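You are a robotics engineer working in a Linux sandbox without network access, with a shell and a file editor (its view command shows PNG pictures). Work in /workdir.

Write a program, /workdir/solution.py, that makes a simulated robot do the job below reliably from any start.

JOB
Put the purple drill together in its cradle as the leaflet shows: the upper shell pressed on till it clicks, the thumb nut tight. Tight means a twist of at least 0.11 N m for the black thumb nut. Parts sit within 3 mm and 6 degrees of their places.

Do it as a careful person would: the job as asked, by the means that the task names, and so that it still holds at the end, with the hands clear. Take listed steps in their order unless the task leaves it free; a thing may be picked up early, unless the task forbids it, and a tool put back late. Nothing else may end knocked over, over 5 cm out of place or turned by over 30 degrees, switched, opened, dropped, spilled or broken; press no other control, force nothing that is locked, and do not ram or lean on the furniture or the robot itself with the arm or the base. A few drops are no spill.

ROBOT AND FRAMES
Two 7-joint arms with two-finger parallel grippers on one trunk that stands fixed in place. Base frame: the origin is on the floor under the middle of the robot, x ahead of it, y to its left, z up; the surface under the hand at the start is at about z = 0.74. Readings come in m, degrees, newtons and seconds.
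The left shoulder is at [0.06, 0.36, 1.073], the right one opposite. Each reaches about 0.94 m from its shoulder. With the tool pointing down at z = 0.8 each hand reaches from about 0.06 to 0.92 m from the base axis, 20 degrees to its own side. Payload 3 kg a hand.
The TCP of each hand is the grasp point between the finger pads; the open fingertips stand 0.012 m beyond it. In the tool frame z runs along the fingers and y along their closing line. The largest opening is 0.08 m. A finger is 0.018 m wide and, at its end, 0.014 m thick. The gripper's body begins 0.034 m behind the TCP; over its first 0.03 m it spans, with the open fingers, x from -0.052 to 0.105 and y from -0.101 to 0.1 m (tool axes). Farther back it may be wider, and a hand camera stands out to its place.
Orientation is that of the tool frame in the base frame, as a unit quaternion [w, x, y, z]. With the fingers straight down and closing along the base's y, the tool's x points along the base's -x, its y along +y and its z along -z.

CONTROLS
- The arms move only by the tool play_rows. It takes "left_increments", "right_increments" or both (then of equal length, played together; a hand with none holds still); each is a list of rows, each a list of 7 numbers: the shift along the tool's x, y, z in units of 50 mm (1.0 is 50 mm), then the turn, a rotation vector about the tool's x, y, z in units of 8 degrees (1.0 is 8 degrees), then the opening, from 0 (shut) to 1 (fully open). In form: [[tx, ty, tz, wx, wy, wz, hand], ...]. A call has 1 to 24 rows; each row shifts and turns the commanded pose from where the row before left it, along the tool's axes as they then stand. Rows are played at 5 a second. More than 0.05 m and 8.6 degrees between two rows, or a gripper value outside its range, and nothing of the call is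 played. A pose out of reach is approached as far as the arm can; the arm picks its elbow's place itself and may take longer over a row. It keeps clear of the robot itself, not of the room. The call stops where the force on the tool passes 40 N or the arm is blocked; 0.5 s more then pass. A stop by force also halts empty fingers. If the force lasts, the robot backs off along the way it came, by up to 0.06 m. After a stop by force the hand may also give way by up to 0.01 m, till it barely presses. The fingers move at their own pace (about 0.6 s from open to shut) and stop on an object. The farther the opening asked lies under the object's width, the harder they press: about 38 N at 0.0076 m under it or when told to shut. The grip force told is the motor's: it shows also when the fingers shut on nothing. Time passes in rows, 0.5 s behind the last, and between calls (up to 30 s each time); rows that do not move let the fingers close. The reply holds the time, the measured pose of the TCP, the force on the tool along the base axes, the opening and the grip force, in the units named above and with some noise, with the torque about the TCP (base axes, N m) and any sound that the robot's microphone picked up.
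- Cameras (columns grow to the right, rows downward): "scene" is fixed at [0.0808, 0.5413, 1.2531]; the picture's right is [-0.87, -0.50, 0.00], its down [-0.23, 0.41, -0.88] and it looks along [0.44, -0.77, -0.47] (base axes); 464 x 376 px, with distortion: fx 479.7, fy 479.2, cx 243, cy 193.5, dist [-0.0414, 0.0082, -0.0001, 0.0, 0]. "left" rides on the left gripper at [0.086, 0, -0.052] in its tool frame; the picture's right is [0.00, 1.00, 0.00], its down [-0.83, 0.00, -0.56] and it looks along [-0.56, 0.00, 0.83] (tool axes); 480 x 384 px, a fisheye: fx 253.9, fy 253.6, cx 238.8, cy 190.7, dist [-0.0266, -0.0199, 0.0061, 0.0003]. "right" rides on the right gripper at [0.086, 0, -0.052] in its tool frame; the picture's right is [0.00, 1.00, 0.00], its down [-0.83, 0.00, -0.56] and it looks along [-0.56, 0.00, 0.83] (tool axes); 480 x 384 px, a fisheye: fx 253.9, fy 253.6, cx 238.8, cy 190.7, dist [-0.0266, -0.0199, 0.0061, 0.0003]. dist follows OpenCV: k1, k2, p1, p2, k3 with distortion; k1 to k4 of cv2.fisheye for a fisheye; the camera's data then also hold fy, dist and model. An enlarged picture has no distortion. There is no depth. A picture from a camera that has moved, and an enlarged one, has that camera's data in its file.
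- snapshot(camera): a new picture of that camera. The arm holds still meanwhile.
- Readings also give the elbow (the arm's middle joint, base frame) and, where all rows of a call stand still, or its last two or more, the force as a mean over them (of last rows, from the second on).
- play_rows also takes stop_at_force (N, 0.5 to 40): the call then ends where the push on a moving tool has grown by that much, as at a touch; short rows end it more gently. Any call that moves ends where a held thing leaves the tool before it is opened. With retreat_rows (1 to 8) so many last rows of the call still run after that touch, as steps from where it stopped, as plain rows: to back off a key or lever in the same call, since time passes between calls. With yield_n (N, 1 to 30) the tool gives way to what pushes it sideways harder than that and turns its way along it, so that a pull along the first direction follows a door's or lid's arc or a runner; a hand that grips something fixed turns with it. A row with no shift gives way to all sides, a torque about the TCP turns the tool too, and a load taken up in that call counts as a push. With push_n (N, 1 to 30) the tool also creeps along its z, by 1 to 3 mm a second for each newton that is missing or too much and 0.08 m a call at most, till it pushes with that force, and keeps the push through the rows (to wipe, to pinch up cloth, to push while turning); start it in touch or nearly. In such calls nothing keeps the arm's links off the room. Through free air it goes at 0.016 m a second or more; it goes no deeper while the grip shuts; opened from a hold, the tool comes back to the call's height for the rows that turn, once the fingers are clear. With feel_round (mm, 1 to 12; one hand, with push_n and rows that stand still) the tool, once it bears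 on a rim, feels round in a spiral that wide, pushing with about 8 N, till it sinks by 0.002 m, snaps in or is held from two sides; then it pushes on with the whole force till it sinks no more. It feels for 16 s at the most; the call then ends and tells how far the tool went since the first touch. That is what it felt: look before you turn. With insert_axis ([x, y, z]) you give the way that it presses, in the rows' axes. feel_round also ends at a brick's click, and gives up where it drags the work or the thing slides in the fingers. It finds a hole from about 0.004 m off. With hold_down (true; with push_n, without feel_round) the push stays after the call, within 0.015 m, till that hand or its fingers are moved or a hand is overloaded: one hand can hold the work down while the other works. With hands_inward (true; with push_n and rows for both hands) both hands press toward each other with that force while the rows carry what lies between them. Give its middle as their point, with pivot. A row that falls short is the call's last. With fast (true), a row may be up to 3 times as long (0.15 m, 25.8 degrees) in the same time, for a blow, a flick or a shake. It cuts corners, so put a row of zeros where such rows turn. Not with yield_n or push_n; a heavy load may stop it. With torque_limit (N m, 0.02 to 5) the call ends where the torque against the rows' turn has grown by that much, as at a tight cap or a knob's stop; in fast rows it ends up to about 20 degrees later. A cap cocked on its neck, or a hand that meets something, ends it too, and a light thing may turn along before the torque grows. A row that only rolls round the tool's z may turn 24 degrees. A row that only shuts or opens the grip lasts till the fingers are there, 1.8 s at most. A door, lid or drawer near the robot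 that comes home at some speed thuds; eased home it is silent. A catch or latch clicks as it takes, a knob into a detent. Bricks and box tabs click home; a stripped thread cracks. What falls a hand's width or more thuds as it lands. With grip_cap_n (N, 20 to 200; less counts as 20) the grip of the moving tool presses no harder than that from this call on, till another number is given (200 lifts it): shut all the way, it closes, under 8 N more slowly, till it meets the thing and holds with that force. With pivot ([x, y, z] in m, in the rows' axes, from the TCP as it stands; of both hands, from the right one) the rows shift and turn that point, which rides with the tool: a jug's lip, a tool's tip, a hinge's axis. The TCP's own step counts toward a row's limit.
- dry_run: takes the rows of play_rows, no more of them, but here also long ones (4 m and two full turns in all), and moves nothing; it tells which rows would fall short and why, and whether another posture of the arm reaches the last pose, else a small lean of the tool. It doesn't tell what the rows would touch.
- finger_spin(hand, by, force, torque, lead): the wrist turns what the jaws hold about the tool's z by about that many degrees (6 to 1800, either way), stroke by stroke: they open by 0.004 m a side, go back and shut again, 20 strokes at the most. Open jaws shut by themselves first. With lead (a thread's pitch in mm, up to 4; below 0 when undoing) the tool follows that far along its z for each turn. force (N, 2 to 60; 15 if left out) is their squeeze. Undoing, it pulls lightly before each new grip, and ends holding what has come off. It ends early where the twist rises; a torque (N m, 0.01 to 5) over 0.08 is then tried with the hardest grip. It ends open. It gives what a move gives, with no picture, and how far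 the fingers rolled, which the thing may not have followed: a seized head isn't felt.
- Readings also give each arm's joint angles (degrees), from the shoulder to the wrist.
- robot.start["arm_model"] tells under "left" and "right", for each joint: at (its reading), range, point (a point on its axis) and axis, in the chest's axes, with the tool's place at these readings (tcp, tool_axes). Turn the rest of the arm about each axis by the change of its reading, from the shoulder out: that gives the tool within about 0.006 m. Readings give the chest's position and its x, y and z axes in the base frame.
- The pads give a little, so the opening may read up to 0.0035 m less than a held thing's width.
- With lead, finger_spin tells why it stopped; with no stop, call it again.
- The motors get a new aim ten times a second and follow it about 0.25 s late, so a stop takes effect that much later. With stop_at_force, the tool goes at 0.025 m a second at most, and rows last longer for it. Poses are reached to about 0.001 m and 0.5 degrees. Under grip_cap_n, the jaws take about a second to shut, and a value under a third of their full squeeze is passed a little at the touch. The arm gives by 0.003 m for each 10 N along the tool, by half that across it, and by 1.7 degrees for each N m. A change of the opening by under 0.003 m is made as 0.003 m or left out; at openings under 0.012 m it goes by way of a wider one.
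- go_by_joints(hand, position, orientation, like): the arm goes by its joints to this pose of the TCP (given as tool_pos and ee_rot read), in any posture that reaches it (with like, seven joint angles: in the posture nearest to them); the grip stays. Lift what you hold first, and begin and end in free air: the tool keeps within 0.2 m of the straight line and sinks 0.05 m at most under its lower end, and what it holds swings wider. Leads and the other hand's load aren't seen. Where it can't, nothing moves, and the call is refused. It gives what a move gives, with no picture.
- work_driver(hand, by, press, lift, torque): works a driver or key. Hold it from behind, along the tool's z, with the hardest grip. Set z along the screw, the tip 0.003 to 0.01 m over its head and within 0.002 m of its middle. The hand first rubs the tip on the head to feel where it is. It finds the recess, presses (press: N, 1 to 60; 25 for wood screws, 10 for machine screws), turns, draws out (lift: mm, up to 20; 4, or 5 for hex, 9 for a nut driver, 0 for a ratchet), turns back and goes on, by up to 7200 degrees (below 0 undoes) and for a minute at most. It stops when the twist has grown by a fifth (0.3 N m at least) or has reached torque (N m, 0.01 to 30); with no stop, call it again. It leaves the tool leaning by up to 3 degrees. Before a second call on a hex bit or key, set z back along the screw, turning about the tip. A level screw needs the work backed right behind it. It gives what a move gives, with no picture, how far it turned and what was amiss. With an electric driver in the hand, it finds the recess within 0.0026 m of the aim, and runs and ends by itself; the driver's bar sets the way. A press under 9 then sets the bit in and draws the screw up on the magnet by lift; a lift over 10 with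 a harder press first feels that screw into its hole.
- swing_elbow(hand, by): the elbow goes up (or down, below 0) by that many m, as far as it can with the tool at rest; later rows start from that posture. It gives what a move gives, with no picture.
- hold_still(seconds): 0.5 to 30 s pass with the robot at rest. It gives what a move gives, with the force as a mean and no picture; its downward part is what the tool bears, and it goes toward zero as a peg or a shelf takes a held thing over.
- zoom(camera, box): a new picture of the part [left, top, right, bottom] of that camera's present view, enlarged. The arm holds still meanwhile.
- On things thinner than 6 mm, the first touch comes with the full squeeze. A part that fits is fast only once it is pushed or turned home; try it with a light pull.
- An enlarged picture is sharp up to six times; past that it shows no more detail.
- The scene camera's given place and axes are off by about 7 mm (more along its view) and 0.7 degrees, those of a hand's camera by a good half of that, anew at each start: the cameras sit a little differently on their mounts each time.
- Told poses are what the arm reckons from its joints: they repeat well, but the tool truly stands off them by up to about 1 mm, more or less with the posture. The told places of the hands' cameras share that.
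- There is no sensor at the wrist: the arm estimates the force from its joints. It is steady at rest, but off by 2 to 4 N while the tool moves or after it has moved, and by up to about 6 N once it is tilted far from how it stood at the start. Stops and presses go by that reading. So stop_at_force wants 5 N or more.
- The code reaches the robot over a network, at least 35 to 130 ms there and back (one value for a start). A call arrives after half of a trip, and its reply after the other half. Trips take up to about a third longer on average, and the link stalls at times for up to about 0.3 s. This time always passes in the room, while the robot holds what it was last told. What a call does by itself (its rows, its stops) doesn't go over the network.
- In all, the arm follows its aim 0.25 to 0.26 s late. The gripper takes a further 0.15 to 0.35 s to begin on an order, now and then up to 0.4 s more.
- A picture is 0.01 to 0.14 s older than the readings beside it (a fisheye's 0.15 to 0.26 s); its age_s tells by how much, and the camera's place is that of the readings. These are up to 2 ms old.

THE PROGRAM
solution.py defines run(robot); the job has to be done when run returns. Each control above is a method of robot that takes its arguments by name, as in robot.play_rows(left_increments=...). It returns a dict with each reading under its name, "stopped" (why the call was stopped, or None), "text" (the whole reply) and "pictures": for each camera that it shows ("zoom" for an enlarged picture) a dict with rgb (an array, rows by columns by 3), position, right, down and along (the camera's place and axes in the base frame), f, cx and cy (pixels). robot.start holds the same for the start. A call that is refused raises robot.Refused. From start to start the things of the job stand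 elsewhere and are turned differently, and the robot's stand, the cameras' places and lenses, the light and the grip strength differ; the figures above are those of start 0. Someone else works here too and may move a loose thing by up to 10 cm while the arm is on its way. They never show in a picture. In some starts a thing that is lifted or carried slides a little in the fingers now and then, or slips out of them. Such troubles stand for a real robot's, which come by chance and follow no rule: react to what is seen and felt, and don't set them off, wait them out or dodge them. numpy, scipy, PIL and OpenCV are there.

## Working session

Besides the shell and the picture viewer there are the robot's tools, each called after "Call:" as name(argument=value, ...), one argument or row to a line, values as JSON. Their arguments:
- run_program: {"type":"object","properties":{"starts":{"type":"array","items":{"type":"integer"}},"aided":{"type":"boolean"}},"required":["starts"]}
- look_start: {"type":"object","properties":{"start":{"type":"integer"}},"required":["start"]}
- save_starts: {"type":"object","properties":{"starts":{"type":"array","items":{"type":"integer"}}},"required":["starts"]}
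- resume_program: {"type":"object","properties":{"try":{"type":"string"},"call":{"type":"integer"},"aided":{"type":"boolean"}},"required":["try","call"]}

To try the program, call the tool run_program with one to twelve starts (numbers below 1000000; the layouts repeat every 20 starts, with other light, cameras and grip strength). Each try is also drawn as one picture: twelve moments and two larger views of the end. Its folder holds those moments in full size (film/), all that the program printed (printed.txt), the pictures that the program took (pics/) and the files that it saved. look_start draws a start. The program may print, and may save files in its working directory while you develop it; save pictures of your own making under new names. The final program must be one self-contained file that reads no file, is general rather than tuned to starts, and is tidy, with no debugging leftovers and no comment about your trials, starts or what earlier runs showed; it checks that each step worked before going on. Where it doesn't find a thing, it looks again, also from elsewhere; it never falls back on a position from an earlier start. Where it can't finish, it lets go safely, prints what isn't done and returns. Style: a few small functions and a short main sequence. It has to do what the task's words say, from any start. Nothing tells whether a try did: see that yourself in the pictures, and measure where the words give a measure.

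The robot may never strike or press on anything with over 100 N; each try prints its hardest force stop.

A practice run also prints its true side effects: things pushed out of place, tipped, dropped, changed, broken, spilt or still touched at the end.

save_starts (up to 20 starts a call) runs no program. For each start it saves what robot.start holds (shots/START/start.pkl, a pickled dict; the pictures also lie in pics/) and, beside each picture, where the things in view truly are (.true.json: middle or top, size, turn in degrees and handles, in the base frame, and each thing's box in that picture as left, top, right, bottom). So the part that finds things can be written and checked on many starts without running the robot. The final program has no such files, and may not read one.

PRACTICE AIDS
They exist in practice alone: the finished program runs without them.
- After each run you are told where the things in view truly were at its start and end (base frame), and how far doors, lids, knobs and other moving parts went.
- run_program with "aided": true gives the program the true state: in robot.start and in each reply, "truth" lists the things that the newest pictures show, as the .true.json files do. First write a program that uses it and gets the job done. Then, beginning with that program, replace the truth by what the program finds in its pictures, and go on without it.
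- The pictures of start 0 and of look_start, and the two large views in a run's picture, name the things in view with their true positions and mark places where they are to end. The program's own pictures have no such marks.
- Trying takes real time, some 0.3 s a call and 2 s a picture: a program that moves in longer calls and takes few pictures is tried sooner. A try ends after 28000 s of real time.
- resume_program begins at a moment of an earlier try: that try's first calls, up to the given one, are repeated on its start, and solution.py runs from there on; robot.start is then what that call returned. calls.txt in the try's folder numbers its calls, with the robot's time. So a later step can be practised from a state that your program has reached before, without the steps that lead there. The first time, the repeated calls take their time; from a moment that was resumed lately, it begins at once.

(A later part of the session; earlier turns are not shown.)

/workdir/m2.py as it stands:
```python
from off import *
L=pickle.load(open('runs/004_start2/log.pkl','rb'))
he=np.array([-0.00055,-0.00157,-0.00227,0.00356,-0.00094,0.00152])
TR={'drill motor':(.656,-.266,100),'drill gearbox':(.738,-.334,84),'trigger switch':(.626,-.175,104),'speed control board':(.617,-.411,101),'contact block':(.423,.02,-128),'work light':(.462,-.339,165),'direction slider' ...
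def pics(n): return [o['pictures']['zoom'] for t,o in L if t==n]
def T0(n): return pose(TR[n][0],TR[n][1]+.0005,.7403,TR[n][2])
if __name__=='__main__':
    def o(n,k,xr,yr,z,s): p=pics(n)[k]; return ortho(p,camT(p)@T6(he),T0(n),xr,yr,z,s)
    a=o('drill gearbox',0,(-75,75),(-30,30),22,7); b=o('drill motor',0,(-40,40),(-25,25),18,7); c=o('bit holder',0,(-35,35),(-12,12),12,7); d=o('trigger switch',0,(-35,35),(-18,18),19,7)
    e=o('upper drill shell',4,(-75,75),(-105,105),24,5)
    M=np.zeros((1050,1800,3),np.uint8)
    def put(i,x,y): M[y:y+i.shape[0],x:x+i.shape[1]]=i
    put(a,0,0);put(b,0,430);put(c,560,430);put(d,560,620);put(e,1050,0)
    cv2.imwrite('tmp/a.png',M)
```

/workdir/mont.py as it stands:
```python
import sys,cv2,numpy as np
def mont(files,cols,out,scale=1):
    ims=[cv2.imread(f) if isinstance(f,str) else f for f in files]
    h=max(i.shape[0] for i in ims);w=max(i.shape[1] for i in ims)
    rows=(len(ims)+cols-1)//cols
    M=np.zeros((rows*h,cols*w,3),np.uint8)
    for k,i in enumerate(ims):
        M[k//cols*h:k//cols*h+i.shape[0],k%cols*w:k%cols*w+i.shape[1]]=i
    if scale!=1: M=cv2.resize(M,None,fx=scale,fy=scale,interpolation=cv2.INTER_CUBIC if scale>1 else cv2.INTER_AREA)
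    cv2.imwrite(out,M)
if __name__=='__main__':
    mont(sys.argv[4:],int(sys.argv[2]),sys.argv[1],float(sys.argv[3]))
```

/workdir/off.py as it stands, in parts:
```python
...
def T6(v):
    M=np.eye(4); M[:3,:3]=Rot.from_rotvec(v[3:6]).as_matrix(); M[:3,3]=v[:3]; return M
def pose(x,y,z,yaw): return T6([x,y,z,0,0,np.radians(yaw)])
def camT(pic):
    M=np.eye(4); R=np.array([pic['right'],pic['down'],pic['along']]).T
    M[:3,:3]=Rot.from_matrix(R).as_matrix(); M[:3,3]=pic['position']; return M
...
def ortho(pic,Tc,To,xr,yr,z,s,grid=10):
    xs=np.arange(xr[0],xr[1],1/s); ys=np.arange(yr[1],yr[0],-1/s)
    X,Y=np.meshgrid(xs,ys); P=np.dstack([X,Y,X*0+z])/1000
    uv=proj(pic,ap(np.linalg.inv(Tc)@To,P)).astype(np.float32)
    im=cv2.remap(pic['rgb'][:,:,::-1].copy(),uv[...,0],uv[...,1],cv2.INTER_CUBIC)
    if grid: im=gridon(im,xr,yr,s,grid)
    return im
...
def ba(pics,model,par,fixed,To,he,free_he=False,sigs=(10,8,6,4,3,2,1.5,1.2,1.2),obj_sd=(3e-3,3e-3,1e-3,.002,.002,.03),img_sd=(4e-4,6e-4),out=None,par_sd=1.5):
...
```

```bash
cd /workdir; cat runs/006*/printed.txt | cut -c1-300
```

```text
go left [0.35 0.5  1.1 ] err mm [ 1.8 -0.5  1. ] deg 0.0 t 3.4
go right [ 0.62 -0.05  0.86] err mm [ 0.1 -0.2 -0.5] deg 0.26 t 6.6
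arr [ 0.1 -0.2 -0.5] [-0.08 -0.24  0.  ] [-0.4 -1.3 -0.7] 6.6
hold [ 0.2 -0.6 -0.2] [-0.   -0.16 -0.16] [-0.7 -1.  -1.3] 7.7
hold [ 0.2 -0.6 -0.2] [-0.   -0.16 -0.16] [-0.8 -1.  -1.3] 8.8
corr [-0.1 -0.3 -0.1] [0.   0.16 0.32] [ 0.1 -0.8 -0.5] 9.7
corr [-0.1 -0.2  0. ] [ 0.    0.16 -0.32] [ 0.  -0.6 -0.4] 10.5
corr [-0.1 -0.2  0. ] [-0.32 -0.16  0.32] [-0.8 -0.9 -1.7] 11.3
(0.3, 0, 0) [0.6 0.8 0.1] [-0.32 -0.16  0.32] [-0.7 -1.4 -1.4] 12.2
(0.3, 0, 0) [0.5 0.8 0. ] [-0.32 -0.16  0.32] [-0.7 -1.3 -1.4] 13.0
(-0.3, 0, 0) [0.5 0.8 0. ] [-0.32 -0.16  0.32] [-0.6 -1.3 -1.4] 13.8
(0, 0.3, 0) [0.5 0.8 0. ] [-0.32 -0.16  0.32] [-0.6 -1.2 -1.3] 14.7
(0, 0.3, 0) [-0.1  1.3  0. ] [-0.32 -0.16  0.32] [-1.1 -1.3 -0.1] 15.5
(0, -0.6, 0) [0.6 0.5 0.3] [-0.32 -0.16  0.32] [-1.1 -0.8 -0.2] 16.4
(0, 0, -3) [ 0.8  0.5 -2.3] [-0.32 -0.16  0.32] [-1.3 -0.7  0.2] 17.2
(0, 0, -3) [ 0.7  1.  -5.7] [-0.32 -0.16  0.32] [-1.2 -2.  -0.3] 18.0
(0, 0, -10) [  0.    0.  -16.1] [-0.16 -0.32  0.16] [-1.1 -0.3 -0.7] 19.0
hold [  0.2   0.1 -15.8] [-0.   -0.32  0.16] [-0.9 -0.2 -0.4] 20.1
hold [  0.2   0.1 -15.8] [-0.   -0.32  0.16] [-1.  -0.2 -0.4] 21.2
up [0.5 0.2 0. ] [-0.   -0.32  0.32] [-0.7 -0.7 -0.5] 22.1
corr [-0.1  0.9  0.7] [ 0.    0.16 -0.16] [-0.3 -1.2  0.7] 22.9
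corr [-0.1 -0.8 -0.5] [ 0.    0.16 -0.16] [-0.3 -0.3 -0.2] 23.7
slow down [ 0.2 -0.7 -8.1] [ 0.    0.16 -0.16] [ 0.4 -1.7  0. ] 25.4
slow down [  0.4  -0.5 -16.5] [ 0.    0.16 -0.16] [-0.1 -0.7 -0.5] 27.0
up [ 0.1 -0.7 -0.4] [ 0.    0.16 -0.16] [-1.  -0.9  0.5] 27.9
rot 0.3 [ 0.  -0.6 -0.3] [0.   0.16 0.32] [-1.5 -1.2 -0.5] 28.7
rot 0.3 [ 0.  -0.6 -0.3] [0.   0.16 0.32] [-1.6 -1.2 -0.5] 29.5
rot -0.3 [ 0.  -0.6 -0.3] [0.   0.16 0.32] [-1.5 -1.2 -0.5] 30.4
go right [ 0.83 -0.05  0.87] err mm [-0.1  0.   0.4] deg 0.31 t 32.0
arr [-0.1  0.   0.4] [ 0.12  0.18 -0.23] [ 0.   0.8 -1.8] 32.0
hold [-0.1 -0.1  0.4] [ 0.12 -0.14 -0.23] [-0.3  1.4 -1.7] 33.1
hold [-0.2  0.   0.4] [ 0.12  0.02 -0.23] [-0.2  1.3 -1.6] 34.3
corr [-0.2  0.   0.4] [0.04 0.02 0.25] [-0.3  0.9 -1.9] 35.1
corr [ 0.7 -0.1  0. ] [-0.07 -0.3  -0.09] [-1.   1.8 -0.7] 36.0
corr [-0.2  0.6 -0.2] [-0.07 -0.3  -0.09] [-0.8  1.1 -0.9] 36.9
(0.3, 0, 0) [-0.2  0.6 -0.3] [-0.07 -0.3  -0.09] [-0.9  1.1 -0.9] 37.7
(0.3, 0, 0) [-0.2  0.6 -0.3] [-0.07 -0.3  -0.09] [-0.9  1.  -0.9] 38.5
(-0.3, 0, 0) [-0.2  0.6 -0.3] [-0.07 -0.3  -0.09] [-0.9  1.  -0.9] 39.4
(0, 0.3, 0) [-0.2  0.6 -0.3] [-0.07 -0.3  -0.09] [-0.9  1.1 -0.9] 40.2
(0, 0.3, 0) [-0.2  0.6 -0.3] [-0.07 -0.3  -0.09] [-1.  1. -1.] 41.0
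(0, -0.6, 0) [-0.2  0.6 -0.3] [-0.07 -0.3  -0.09] [-0.9  1.1 -0.9] 41.9
(0, 0, -3) [-0.4  0.6 -3.4] [-0.07 -0.3  -0.09] [-1.9  0.7 -0.5] 42.7
(0, 0, -3) [-0.5  0.7 -5.6] [-0.07 -0.3  -0.09] [-0.1  0.5 -0.6] 43.6
(0, 0, -10) [ -0.1   0.9 -16.2] [-0.07 -0.3  -0.09] [-1.4 -0.6  0.7] 44.4
hold [ -0.2  -0.1 -16. ] [-0.23  0.18 -0.12] [-0.9  0.9 -0.4] 45.5
hold [ -0.1  -0.1 -15.9] [-0.23  0.18 -0.12] [-0.9  0.9 -0.3] 46.7
up [-0.1 -0.1 -0.9] [-0.23  0.18 -0.12] [-1.2 -0.2 -1.9] 47.5
corr [0.1 0.  1. ] [ 0.19 -0.23 -0.13] [-1.4  1.5 -1.8] 48.3
corr [ 0.   0.3 -0.2] [-0.09  0.26  0.56] [-1.9  0.5 -1.2] 49.2
slow down [ 0.2  0.6 -8.5] [-0.14  0.18  0.39] [ 0.   1.1 -0.8] 50.8
slow down [ -0.1   0.1 -16.1] [-0.14  0.18  0.39] [ 0.4  0.1 -0.5] 52.4
up [-0.4  0.1 -1.6] [-0.22  0.26  0.37] [-0.8 -0.7 -1.8] 53.3
rot 0.3 [-0.7  0.  -0.3] [-0.14  0.18  0.39] [-0.5  0.7 -1.5] 54.1
rot 0.3 [-0.7  0.  -0.3] [-0.06  0.18  0.89] [-1.2  0.9 -1.2] 55.0
rot -0.3 [-0.7  0.  -0.3] [-0.06  0.18  0.89] [-1.2  1.1 -1.2] 55.8
every row is in reach
```

```bash
cd /workdir; cat > m6.py <<'E'
from m2 import *
P=pics('lower drill shell'); To=pose(.62085,-.00237,.77855,-90.04)
def model(p):
    seg=lambda *a: np.array([[a[0],a[1],p.z],[a[2],a[3],p.z]],float)
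    return [],[seg(-50,p.top,55,p.top),seg(p.l,58,p.l,82),seg(-50,p.bot,35,p.bot),seg(p.fl,-90,p.fl,-66),seg(p.fr,-90,p.fr,-66)]
d,T,_,_=ba(P,model,dict(z=-8,top=116.5,l=-87,bot=-116.5,fl=-80,fr=65),[],To,he,sigs=(6,4,3,2,1.5),obj_sd=[1e-6]*6,img_sd=(1e-4,1e-4),par_sd=4)
L5=pickle.load(open('runs/005_start2/log.pkl','rb'))
p=L5[2][1]['pictures']['zoom']
L2=cv2.imread('runs/002_start0/pics/014_zoom.png'); import json; q=json.load(open('runs/002_start0/pics/014_zoom.json')); q['rgb']=L2[:,:,::-1]
a=ortho(q,camT(q)@T6([0.00069,-0.00146,0.00471,0.00139,0.0008,0.00157]),pose(.62033,-.15253,.7783,-90),(-100,130),(-125,125),d['z'],3.5)
cv2.imwrite('tmp/a.png',a)
E
python3 m6.py
```

```text
par {'z': -9.25, 'top': 117.94, 'l': -88.66, 'bot': -117.92, 'fl': -81.26, 'fr': 66.46}
pose [620.85  -2.37 778.55] [  0.     0.   -90.04]
img mm [0.04 0.06 0.02] rms px [0.09, 0.17, 0.2, 0.19, 0.05, 0.1, 0.11, 0.18, 0.14, 0.19, 0.07, 0.12]
```

View /workdir/tmp/a.png

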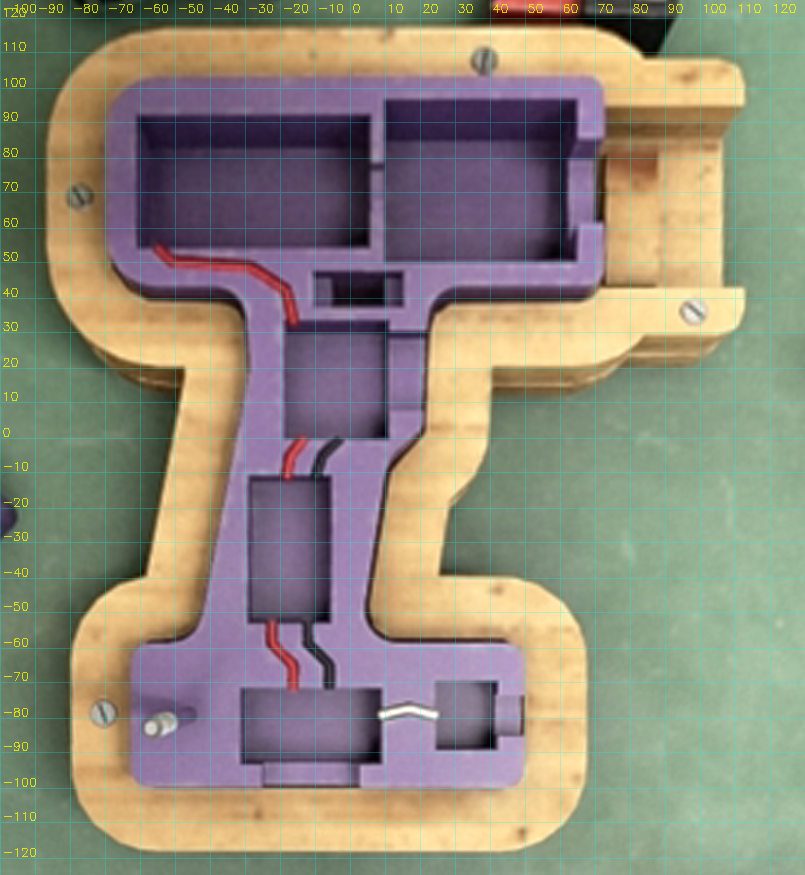

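```bash
cd /workdir; mkdir -p src; python3 - <<'E'
import pickle,numpy as np
from off import *
for side in ('left','right'):
    M=[]
    for s in range(20):
        st=pickle.load(open(f'shots/{s}/start.pkl','rb')); q=st[side+'_ee_rot']; T=np.eye(4); T[:3,:3]=Rot.from_quat([*q[1:],q[0]]).as_matrix(); T[:3,3]=st[side+'_tool_pos']
        p=st['pictures'][side]; m=np.linalg.inv(T)@camT(p); M.append([*m[:3,3]*1000,*m[:3,2],p['f'],p['cx'],p['cy']])
    print(np.round(np.mean(M,0),3),np.round(np.std(M,0),3))
print(p.keys())
E
cat > src/a_geometry.py <<'E'
"""Put the purple drill together in its cradle.

Lengths are in mm and angles in degrees. A pose is a 4 x 4 matrix in the base frame.
Every part has a small 3-D model. It is found by its colours, measured by fitting the
model's edges to enlarged hand-camera pictures, and measured again in the fingers.
"""
from dataclasses import dataclass, field
from itertools import product

import cv2
import numpy as np
from numpy.linalg import inv, norm
from scipy.spatial import ConvexHull
from scipy.spatial.transform import Rotation


class Trouble(Exception):
    """A step did not work out."""


# ---------------------------------------------------------------- geometry

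def frame(x=0, y=0, z=0, rx=0, ry=0, rz=0):
    """The pose with this shift and this rotation vector."""
    pose = np.eye(4)
    pose[:3, :3] = Rotation.from_rotvec([rx, ry, rz], degrees=True).as_matrix()
    pose[:3, 3] = x, y, z
    return pose


def unframe(pose):
    return np.r_[pose[:3, 3], Rotation.from_matrix(pose[:3, :3]).as_rotvec(degrees=True)]


def moved(pose, points):
    return points @ pose[:3, :3].T + pose[:3, 3]


def raised(pose, height):
    return frame(z=height) @ pose


def apart(a, b):
    """Distance and angle between two poses."""
    step = unframe(inv(a) @ b)
    return norm(step[:3]), norm(step[3:])


def box(x0, x1, y0, y1, z0, z1):
    return np.array(list(product((x0, x1), (y0, y1), (z0, z1))), float)


def block(x0, x1, y0, y1, z0, z1, trim=0.2):
    """A box whose rounded edges make it look a little smaller."""
    return box(x0 + trim, x1 - trim, y0 + trim, y1 - trim, z0 + trim, z1 - trim)


def ring(x, y, z, radius, start=0, end=360):
    a = np.radians(np.linspace(start, end, round((end - start) / 9) + 1))
    return np.c_[x + radius * np.cos(a), y + radius * np.sin(a), np.full(len(a), z)]


def rod(x0, x1, radius, end_radius=None):
    """A cylinder or cone along x."""
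    return np.vstack([ring(0, 0, x0, radius), ring(0, 0, x1, end_radius or radius)])[:, [2, 0, 1]]


def post(x, y, radius, z0, z1):
    return np.vstack([ring(x, y, z0, radius), ring(x, y, z1, radius)])


def prism(corners, z0, z1):
    return np.array([(x, y, z) for x, y in corners for z in (z0, z1)], float)


def slab(x0, x1, y0, y1, z0, z1, radius):
    """A box with round upright corners."""
    return np.vstack([post(x, y, radius, z0, z1)
                      for x in (x0 + radius, x1 - radius) for y in (y0 + radius, y1 - radius)])


def line(z, *corners):
    return np.array([(x, y, z) for x, y in corners], float)


def rectangle(x0, x1, y0, y1, z):
    return line(z, (x0, y0), (x1, y0), (x1, y1), (x0, y1), (x0, y0))


def faces(solid):
    """The planes of a convex solid, as outward normal and offset."""
    return np.unique(ConvexHull(solid).equations.round(5), axis=0)


def skin(solid, step=4):
    """Points all over the surface of a convex solid."""
    points = []
    for a, b, c in solid[ConvexHull(solid).simplices]:
        n = int(max(norm(a - b), norm(b - c), norm(c - a)) / step) + 1
        i, j = np.triu_indices(n + 1)
        points.append(a + np.outer(j / n, b - a) + np.outer(i / n, c - b))
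    points = np.vstack(points)
    return points[np.unique(np.round(points / (0.7 * step)), axis=0, return_index=True)[1]]


def hidden(points, eye, solids):
    """Which points lie behind one of these solids (given by their faces), seen from eye."""
    covered = np.zeros(len(points), bool)
    for planes in solids:
        here = points @ planes[:, :3].T + planes[:, 3] + 0.05
        there = planes[:, :3] @ eye + planes[:, 3] + 0.05
        cut = here / (here - there + 1e-12)
        enter = np.where((here > 0) & (there < 0), cut, 0).max(1)
        leave = np.where((here < 0) & (there > 0), cut, 1).min(1)
        covered |= (enter < leave) & ~((here > 0) & (there > 0)).any(1)
    return covered


def hull_edges(solid):
    """Each edge of a convex solid with the normals of the two faces that meet there."""
    hull = ConvexHull(solid)
    normals = hull.equations[:, :3]
    for face, k in product(range(len(normals)), range(3)):
        other = hull.neighbors[face, k]
        if other > face and normals[face] @ normals[other] < 0.9999:
            yield *solid[np.delete(hull.simplices[face], k)], normals[face], normals[other]


class Shape:
    """Coloured convex solids. Those in `crisp` show their edges, and so do the lines in `marks`."""

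    def __init__(self, crisp=(), soft=(), marks=()):
        self.solids = [*soft, *crisp]
        self.faces = [faces(solid) for _, solid in self.solids]
        self.corners = np.vstack([solid for _, solid in self.solids])
        self.skin = np.vstack([skin(solid) for _, solid in self.solids])
        up = np.array([0, 0, 1.])
        edges = [(*edge, edge[2] @ edge[3] < 0.9) for _, solid in crisp for edge in hull_edges(solid)]
        edges += [(a, b, up, up, True) for mark in marks for a, b in zip(mark, mark[1:])]
        samples = []
        for a, b, one, other, sharp in edges:
            length = norm(b - a)
            margin, n = (1 / length if length > 6 else 0), max(1, int(length / 1.2))
            samples += [(a + (b - a) * (margin + (1 - 2 * margin) * (i + 0.5) / n), (b - a) / length,
                         one, other, sharp) for i in range(n)]
        self.points, self.tangents, self.one, self.other, self.sharp = map(np.array, zip(*samples))

    def edges_from(self, eye):
        """The edge points that can be seen from eye, and their directions."""
        one, other = (((eye - self.points) * normal).sum(1) > 0 for normal in (self.one, self.other))
        shown = np.flatnonzero((one != other) | (one & self.sharp))
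        shown = shown[~hidden(self.points[shown], eye, self.faces)]
        return self.points[shown], self.tangents[shown]

    def faces_at(self, pose):
        return [planes @ inv(pose) for planes in self.faces]

    def bottom(self, pose):
        return moved(pose, self.corners)[:, 2].min()

E
cat > src/b_models.py <<'E'

# ---------------------------------------------------------------- the drill
# The lower shell's frame lies in its top face, x toward the chuck and y toward the head.

SHELL_HEIGHT = 38
STUD = (-46, -78.5)
HEAD = slab(-69, 69, 40.5, 98.5, 0, 1, 6)[:, :2]
FOOT = slab(-62, 47, -98.5, -58.5, 0, 1, 6)[:, :2]
NECK = [(-30, 41), (20, 41), (20, 3), (9, -11), (-30, 18)]
HANDLE = [(-30, 18), (10, -5), (2.5, -59), (-44, -59)]

LOWER_SHELL = Shape(
    crisp=[('grey', post(*STUD, 2.45, 0, 48.5))],
    soft=[('wood', slab(-88.5, 88, 21, 118, -38, -9, 28)), ('wood', box(70, 112, 30, 109, -38, -9)),
          ('wood', slab(-81, 66.5, -118, -39, -38, -9, 24)),
          ('wood', prism([(-49, 22), (39, 22), (39, -5), (25, -40), (-59, -40)], -38, -9)),
          *[('purple', prism(outline, -9, 0)) for outline in (HEAD, FOOT, NECK, HANDLE)]],
    marks=[line(0, (4.6, 63), (4.6, 50.9), (-60.6, 50.9), (-60.6, 88.1), (4.6, 88.1), (4.6, 76)),
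           line(0, (7.9, 63), (7.9, 46.9), (61.6, 46.9), (61.6, 57)),
           line(0, (7.9, 76), (7.9, 92.1), (61.6, 92.1), (61.6, 82)),
           rectangle(-11.6, 13.6, 34.4, 44.6, 0), rectangle(-29.6, -6.4, -53.1, -11.9, 0),
           line(0, (9.6, 31.1), (-19.6, 31.1), (-19.6, -2.1), (9.6, -2.1), (9.6, 6)),
           line(0, (-26, -92.1), (-31.6, -92.1), (-31.6, -70.9), (7.6, -70.9), (7.6, -92.1), (2, -92.1)),
           line(0, (39.6, -68.9), (22.4, -68.9), (22.4, -88.1), (39.6, -88.1)),
           line(0, (-54, 98.5), (62, 98.5)), line(0, (-69, 56), (-69, 84)),
           line(0, (69, 46), (69, 57)), line(0, (69, 82), (69, 92)),
           line(0, (30, 40.5), (62, 40.5)), line(0, (-54, 40.5), (-38, 40.5)),
           line(0, (12, -58.5), (40, -58.5)), line(0, (-62, -92), (-62, -65)),
           line(0, (-54, -98.5), (-27, -98.5)), line(0, (3, -98.5), (40, -98.5)),
           line(0, (47, -72), (47, -64)), line(0, (47, -93), (47, -85))])

GEARBOX = Shape(crisp=[
    ('grey', block(-68.5, -62.3, -22, -5, -22, 22)), ('grey', block(-68.5, -62.3, 5, 22, -22, 22)),
    ('grey', block(-62.8, -56.5, -22, 22, -22, 22)), ('grey', rod(-56.7, -16.4, 22)),
    ('grey', rod(-30.4, -26.3, 22.2)), ('grey', rod(-16.4, -6.4, 11)), ('black', rod(-6.4, 15.6, 21.5)),
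    ('black', rod(19.5, 51.5, 19)), ('grey', rod(51.5, 68.5, 18.9, 11.3))])

MOTOR = Shape(crisp=[
    ('black', rod(-35.6, -31.6, 16.3)), ('grey', rod(-31.6, 24, 18)), ('grey', rod(-15, 11.1, 18.15)),
    ('black', block(23.8, 28, -18, 18, -18, 18)), ('yellow', rod(27.8, 35.1, 3.9))],
    marks=[rectangle(-28, -20.9, -4, 4, 18.1)])

TRIGGER = Shape(crisp=[('black', block(-14, 14, -16, 16, -12, 12)), ('red', block(13.6, 39, -8.2, 13.1, -6.6, 6.2))],
                soft=[('grey', box(-10, 10, -11, 11, 11.8, 11.9))], marks=[rectangle(-10, 10, -11, 11, 12)])

SLIDER = Shape(crisp=[('red', block(-7, 7, -4.6, 4.6, -27, 27)), ('red', block(-12, 12, -4.6, 4.6, -5, 5))])
SLIDER_STAND = Shape(crisp=[('wood', slab(-25, 25, -20, 20, -29, -5, 4))])

BOARD = Shape(crisp=[('green', block(-10.8, 10.8, -20, 20, -11, 3)),
                     *[('grey', box(-9.9, 9.9, 4.5 * k - 1, 4.5 * k + 1, 2.8, 11)) for k in range(-4, 5)]])

LIGHT = Shape(crisp=[('grey', block(-8.1, 8.1, -9.1, 9.1, -9.8, 9.6)), ('yellow', block(7.6, 18, -5.1, 5.1, -4.6, 4.2))])

CONTACTS = Shape(crisp=[('blue', block(-19, 19, -10.1, 10.1, -11, 10.7)),
                        *[('yellow', box(x - 0.8, x + 0.8, -24.9, -9.8, -5.3, 4.7)) for x in (-10, 10)]])

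UPPER_SHELL = Shape(
    crisp=[('purple', post(-27, -78.5, 2.4, 20.2, 28))],
    soft=[('purple', np.vstack([prism(outline, 0, top - 8), prism(0.86 * (outline - np.mean(outline, 0))
                                                                  + np.mean(outline, 0), top - 1, top)]))
          for outline, top in ((HEAD, 26), (FOOT, 20), (np.array(NECK), 20), (np.array(HANDLE), 20))],
    marks=[rectangle(0, 50, 64.6, 78.6, 26.15), ring(*STUD, 20.3, 3.17),
           np.array([(-6.6, 34.5, 22.7), (8.6, 34.5, 22.7), (8.6, 44.7, 25.8), (-6.6, 44.7, 25.8), (-6.6, 34.5, 22.7)]),
           np.vstack([ring(-8.5, -4.5, 20.2, 8.55, -16, 164), ring(-20.5, -46.5, 20.2, 8.55, 164, 344),
                      ring(-8.5, -4.5, 20.2, 8.55, -16, -7)[:1]]),
           *[rectangle(x - 49, x - 46.6, y - 4, y + 4, 26.15) for x in range(0, 25, 6) for y in (61.5, 77.5)]])

HOLDER = Shape(crisp=[('orange', slab(-32, 32, -9, 9, -5.9, 5.9, 5))],
               marks=[ring(-23, 0, 5.9, 3.2), ring(-4, 0, 5.9, 3.2), line(5.9, (20, -2.3), (4, -2.3), (4, 2.3), (20, 2.3))])

NUT = Shape(crisp=[('black', post(0, 0, 11.05, -3.5, 8.8)), ('black', post(0, 0, 5.5, -9, -3.5))],
            marks=[ring(0, 0, 8.8, 3.65)])

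LEAFLET = Shape(crisp=[('grey', np.array([(x + t, y, z) for x, z in ((0, 0), (137, 263))
                                          for y in (-210, 210) for t in (0, 3)], float))])

E
cat > src/d_arm.py <<'E'

# ---------------------------------------------------------------- arms

DOWN = frame(ry=180)


def tool_pose(position, yaw, lean=(0, 0)):
    """The tool pointing down, turned by yaw, then leant about the base's x and y."""
    return frame(*position, *lean) @ frame(rz=yaw) @ DOWN


def lean_of(pose):
    axis = np.cross([0, 0, -1], pose[:3, 2])[:2]
    return axis / (norm(axis) + 1e-12) * np.degrees(np.arccos(np.clip(-pose[2, 2], -1, 1)))


def hand_boxes(opening):
    """The hand as boxes in the tool frame: x0, x1, y0, y1, z0, z1."""
    finger = np.array([(-9, 9, 0, 14.5, -8, 12), (-10, 10, 8, 21, -13, -5), (-11, 11, 8, 27, -34, -13)])
    finger = finger + np.array([0, 0, 1, 1, 0, 0]) * opening / 2
    body = [(-24, 24, -104, 104, -64, -34), (-33, 33, -104, 104, -100, -52), (-53, -29, -18, 18, -72, -38),
            (66, 106, -17, 17, -75, -34), (25, 80, -8, 8, -100, -55), (-75, 75, -105, 105, -140, -100),
            (-60, 60, -60, 60, -300, -140)]
    return np.vstack([finger, finger[:, [0, 1, 3, 2, 4, 5]] * [1, 1, -1, -1, 1, 1], body])


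class Arm:
    """One arm with its gripper and its camera."""

    def __init__(self, robot, side):
        self.robot, self.side = robot, side
        self.sign = 1 if side == 'left' else -1
        start = robot.start
        self.shoulder = 1000 * np.add(start['chest position'], start['arm_model'][side]['point'][0])
        self.note(start)
        self.aim, self.grip = self.pose, 80
        self.lens = start['pictures'][side]
        self.mounts = [inv(self.pose) @ camera_pose(self.lens)]
        self.camera_error = np.eye(4)
        self.shell = None

    def note(self, reply):
        w, x, y, z = reply[self.side + '_ee_rot']
        self.pose = frame(*1000 * np.array(reply[self.side + '_tool_pos']),
                          *Rotation.from_quat([x, y, z, w]).as_rotvec(degrees=True))
        self.opening = 1000 * reply[self.side + '_opening']
        self.reply = reply
        return reply

    @property
    def mount(self):
        """Where the robot says that the camera sits on the tool."""
        return frame(*np.median([unframe(mount) for mount in self.mounts], axis=0))

    def spare_reach(self, pose):
        joint = moved(pose, np.array([0, 0, -207])) - self.shoulder
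        along = joint @ pose[:3, 2]
        return 719 - np.hypot(along, np.sqrt(joint @ joint - along ** 2) - 88)

    def wrist_yaw(self, pose):
        """The tool's yaw, unwound as the wrist holds it, and how far that is from the wrist's middle."""
        out = pose[:3, 3] - self.shoulder
        middle = np.degrees(np.arctan2(out[1], out[0])) - 45 * self.sign
        yaw = unframe(frame(0, 0, 0, *-lean_of(pose)) @ pose @ DOWN)[5]
        off = (yaw - middle + 180) % 360 - 180
        return middle + off, abs(off)

    def reaches(self, pose):
        return self.spare_reach(pose) > 10 and self.wrist_yaw(pose)[1] < 157

    def drawn_in(self, pose, spare=25):
        """The pose, brought nearer to the shoulder if it is too far out."""
        while self.spare_reach(pose) < spare:
            way = (self.shoulder - pose[:3, 3])[:2]
            pose = frame(*5 * way / norm(way)) @ pose
        return pose

    def line(self, start, goal, step):
        """Evenly spaced poses from start to goal that keep the wrist within its range."""
        a, b = (np.r_[pose[:3, 3], self.wrist_yaw(pose)[0], lean_of(pose)] for pose in (start, goal))
        n = int(max(norm(b[:3] - a[:3]) / step, (abs(b[3] - a[3]) + norm(b[4:] - a[4:])) / 7.5)) + 1
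        return [tool_pose(v[:3], v[3], v[4:]) for v in np.linspace(a, b, n + 1)[1:]]

    def play(self, poses, **options):
        """Lead the tool through the poses. Returns why it was stopped, or None."""
        rows = []
        for pose in poses:
            rows.append([*map(float, unframe(inv(self.aim) @ pose) / [50, 50, 50, 8, 8, 8]), self.grip / 80])
            self.aim = pose
        for i in range(0, len(rows), 24):
            reply = self.note(self.robot.play_rows(**{self.side + '_increments': rows[i:i + 24]}, **options))
            if reply['stopped']:
                self.aim = self.pose
                return reply['stopped']
        slack = unframe(inv(self.aim) @ self.pose)
        self.aim = self.aim @ frame(*0.3 * slack)
        return None

    def move(self, goal, step=40, **options):
        return self.play(self.line(self.aim, goal, step), **options)

    def set_grip(self, opening):
        self.grip = float(np.clip(opening, 0, 80))
        self.play([self.aim])

    def rest(self, seconds=0.5):
        return self.note(self.robot.hold_still(seconds=seconds))

    def look(self, points):
        """An enlarged picture of the place where these points are."""
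        lens, (height, width) = self.lens, self.lens['rgb'].shape[:2]
        seen = moved(inv(self.pose @ self.mount @ self.camera_error), points)
        side = norm(seen[:, :2], axis=1, keepdims=True) + 1e-9
        angle = np.minimum(np.arctan2(side, seen[:, 2:]), 1)
        angle *= np.polyval([*lens['dist'][::-1], 1], angle ** 2)
        pixels = seen[:, :2] / side * angle * lens['f'] + [lens['cx'], lens['cy']]
        middle = np.clip((pixels.min(0) + pixels.max(0)) / 2, 30, [width - 30, height - 30])
        half = np.maximum(np.ptp(pixels, axis=0) / 2 + 8, 30)
        corners = np.clip([middle - half, middle + half], 0, [width, height])
        picture = self.robot.zoom(camera=self.side, box=[int(v) for v in corners.ravel()])['pictures']['zoom']
        self.mounts.append(inv(self.pose) @ camera_pose(picture))
        return View(self, picture)

E
cat > src/c_vision.py <<'E'
def camera_pose(picture):
    axes = np.array([picture[key] for key in ('right', 'down', 'along')]).T
    return frame(*1000 * np.array(picture['position']), *Rotation.from_matrix(axes).as_rotvec(degrees=True))
class View:
    def __init__(self, arm, picture): self.picture=picture
E
cat > ex1.py <<'E'
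import pickle
def run(robot):
    L=Arm(robot,'left'); R=Arm(robot,'right'); out=[]
    for A,spots in ((L,[(770,300),(470,300)]),(R,[(470,-220),(470,-500),(770,-500),(770,-220),(770,50),(470,50)])):
        for x,y in spots:
            A.move(tool_pose((x-65,y,1050),0)); A.rest()
            v=A.look(box(x-195,x+195,y-195,y+195,740,740)); out.append((A.side,v.picture,(x,y)))
        if A is L: A.move(tool_pose((350,480,1080),0))
    pickle.dump((out,robot.start['truth']),open('log.pkl','wb'))
E
cat src/a_*.py src/b_*.py src/c_*.py src/d_*.py ex1.py > solution.py; time python3 solution.py
```

```text
[ 8.6444e+01 -6.0000e-03 -5.2311e+01 -5.6200e-01  0.0000e+00  8.2700e-01
  2.5390e+02  2.3880e+02  1.9070e+02] [0.476 0.456 0.151 0.001 0.001 0.001 0.    0.    0.   ]
[ 8.6221e+01 -2.1000e-02 -5.1593e+01 -5.6200e-01 -0.0000e+00  8.2700e-01
  2.5390e+02  2.3880e+02  1.9070e+02] [0.606 0.254 0.773 0.001 0.001 0.001 0.    0.    0.   ]
dict_keys(['position', 'right', 'down', 'along', 'f', 'cx', 'cy', 'fy', 'dist', 'model', 'age_s', 'rgb'])
real	0m0.906s
user	0m1.080s
sys	0m0.020s
```

Call:
run_program(
  starts=[0],
  aided=true,
)

```text
start 0: the program ran to its end; ended at 27 s after 25 calls; force stops 0; side effects: none; picture: runs/007_start0/film.png
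truly, at the start (base frame, m): drill motor middle [0.779, -0.099, 0.758], turned -78.0 degrees; drill gearbox middle [0.661, -0.386, 0.762], turned -62.0 degrees; trigger switch middle [0.763, -0.22, 0.752], turned 87.0 degrees; speed control board middle [0.425, -0.602, 0.751], turned 86.0 degrees; contact block middle [0.445, -0.104, 0.751], turned 74.0 degrees; work light middle [0.526, -0.388, 0.75], turned -23.0 degrees; direction slider middle [0.455, -0.269, 0.769], turned -62.0 degrees; bit holder middle [0.714, -0.571, 0.746], turned -68.0 degrees; upper drill shell middle [0.579, 0.066, 0.755], turned 44.0 degrees; black thumb nut middle [0.473, -0.439, 0.749], turned 154.0 degrees; slider stand middle [0.455, -0.269, 0.752], turned -62.0 degrees; battery cell middle [0.538, 0.243, 0.766], turned 90.0 degrees; battery cell middle [0.592, 0.243, 0.766], turned 90.0 degrees; lower drill shell middle [0.621, -0.153, 0.79], turned -90.0 degrees; battery cell middle [0.538, 0.297, 0.766], turned 90.0 degrees; cell stand middle [0.565, 0.27, 0.748], turned -90.0 degrees
truly, at the end (base frame, m): drill motor middle [0.779, -0.099, 0.758], turned -78.0 degrees; drill gearbox middle [0.661, -0.386, 0.762], turned -62.0 degrees; trigger switch middle [0.763, -0.22, 0.752], turned 87.0 degrees; speed control board middle [0.425, -0.602, 0.751], turned 86.0 degrees; contact block middle [0.445, -0.104, 0.751], turned 74.0 degrees; work light middle [0.526, -0.388, 0.75], turned -23.0 degrees; direction slider middle [0.455, -0.269, 0.769], turned -62.0 degrees; bit holder middle [0.714, -0.571, 0.746], turned -68.0 degrees; upper drill shell middle [0.579, 0.066, 0.755], turned 44.0 degrees; black thumb nut middle [0.473, -0.439, 0.749], turned 154.0 degrees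; battery cell middle [0.538, 0.243, 0.766], turned 90.0 degrees; battery cell middle [0.538, 0.583, 0.766], turned 90.0 degrees; battery cell middle [0.592, 0.243, 0.766], turned 90.0 degrees; battery cell middle [0.538, 0.637, 0.766], turned 90.0 degrees; battery cell middle [0.538, 0.297, 0.766], turned 90.0 degrees; cell stand middle [0.565, 0.27, 0.748], turned -90.0 degrees
```

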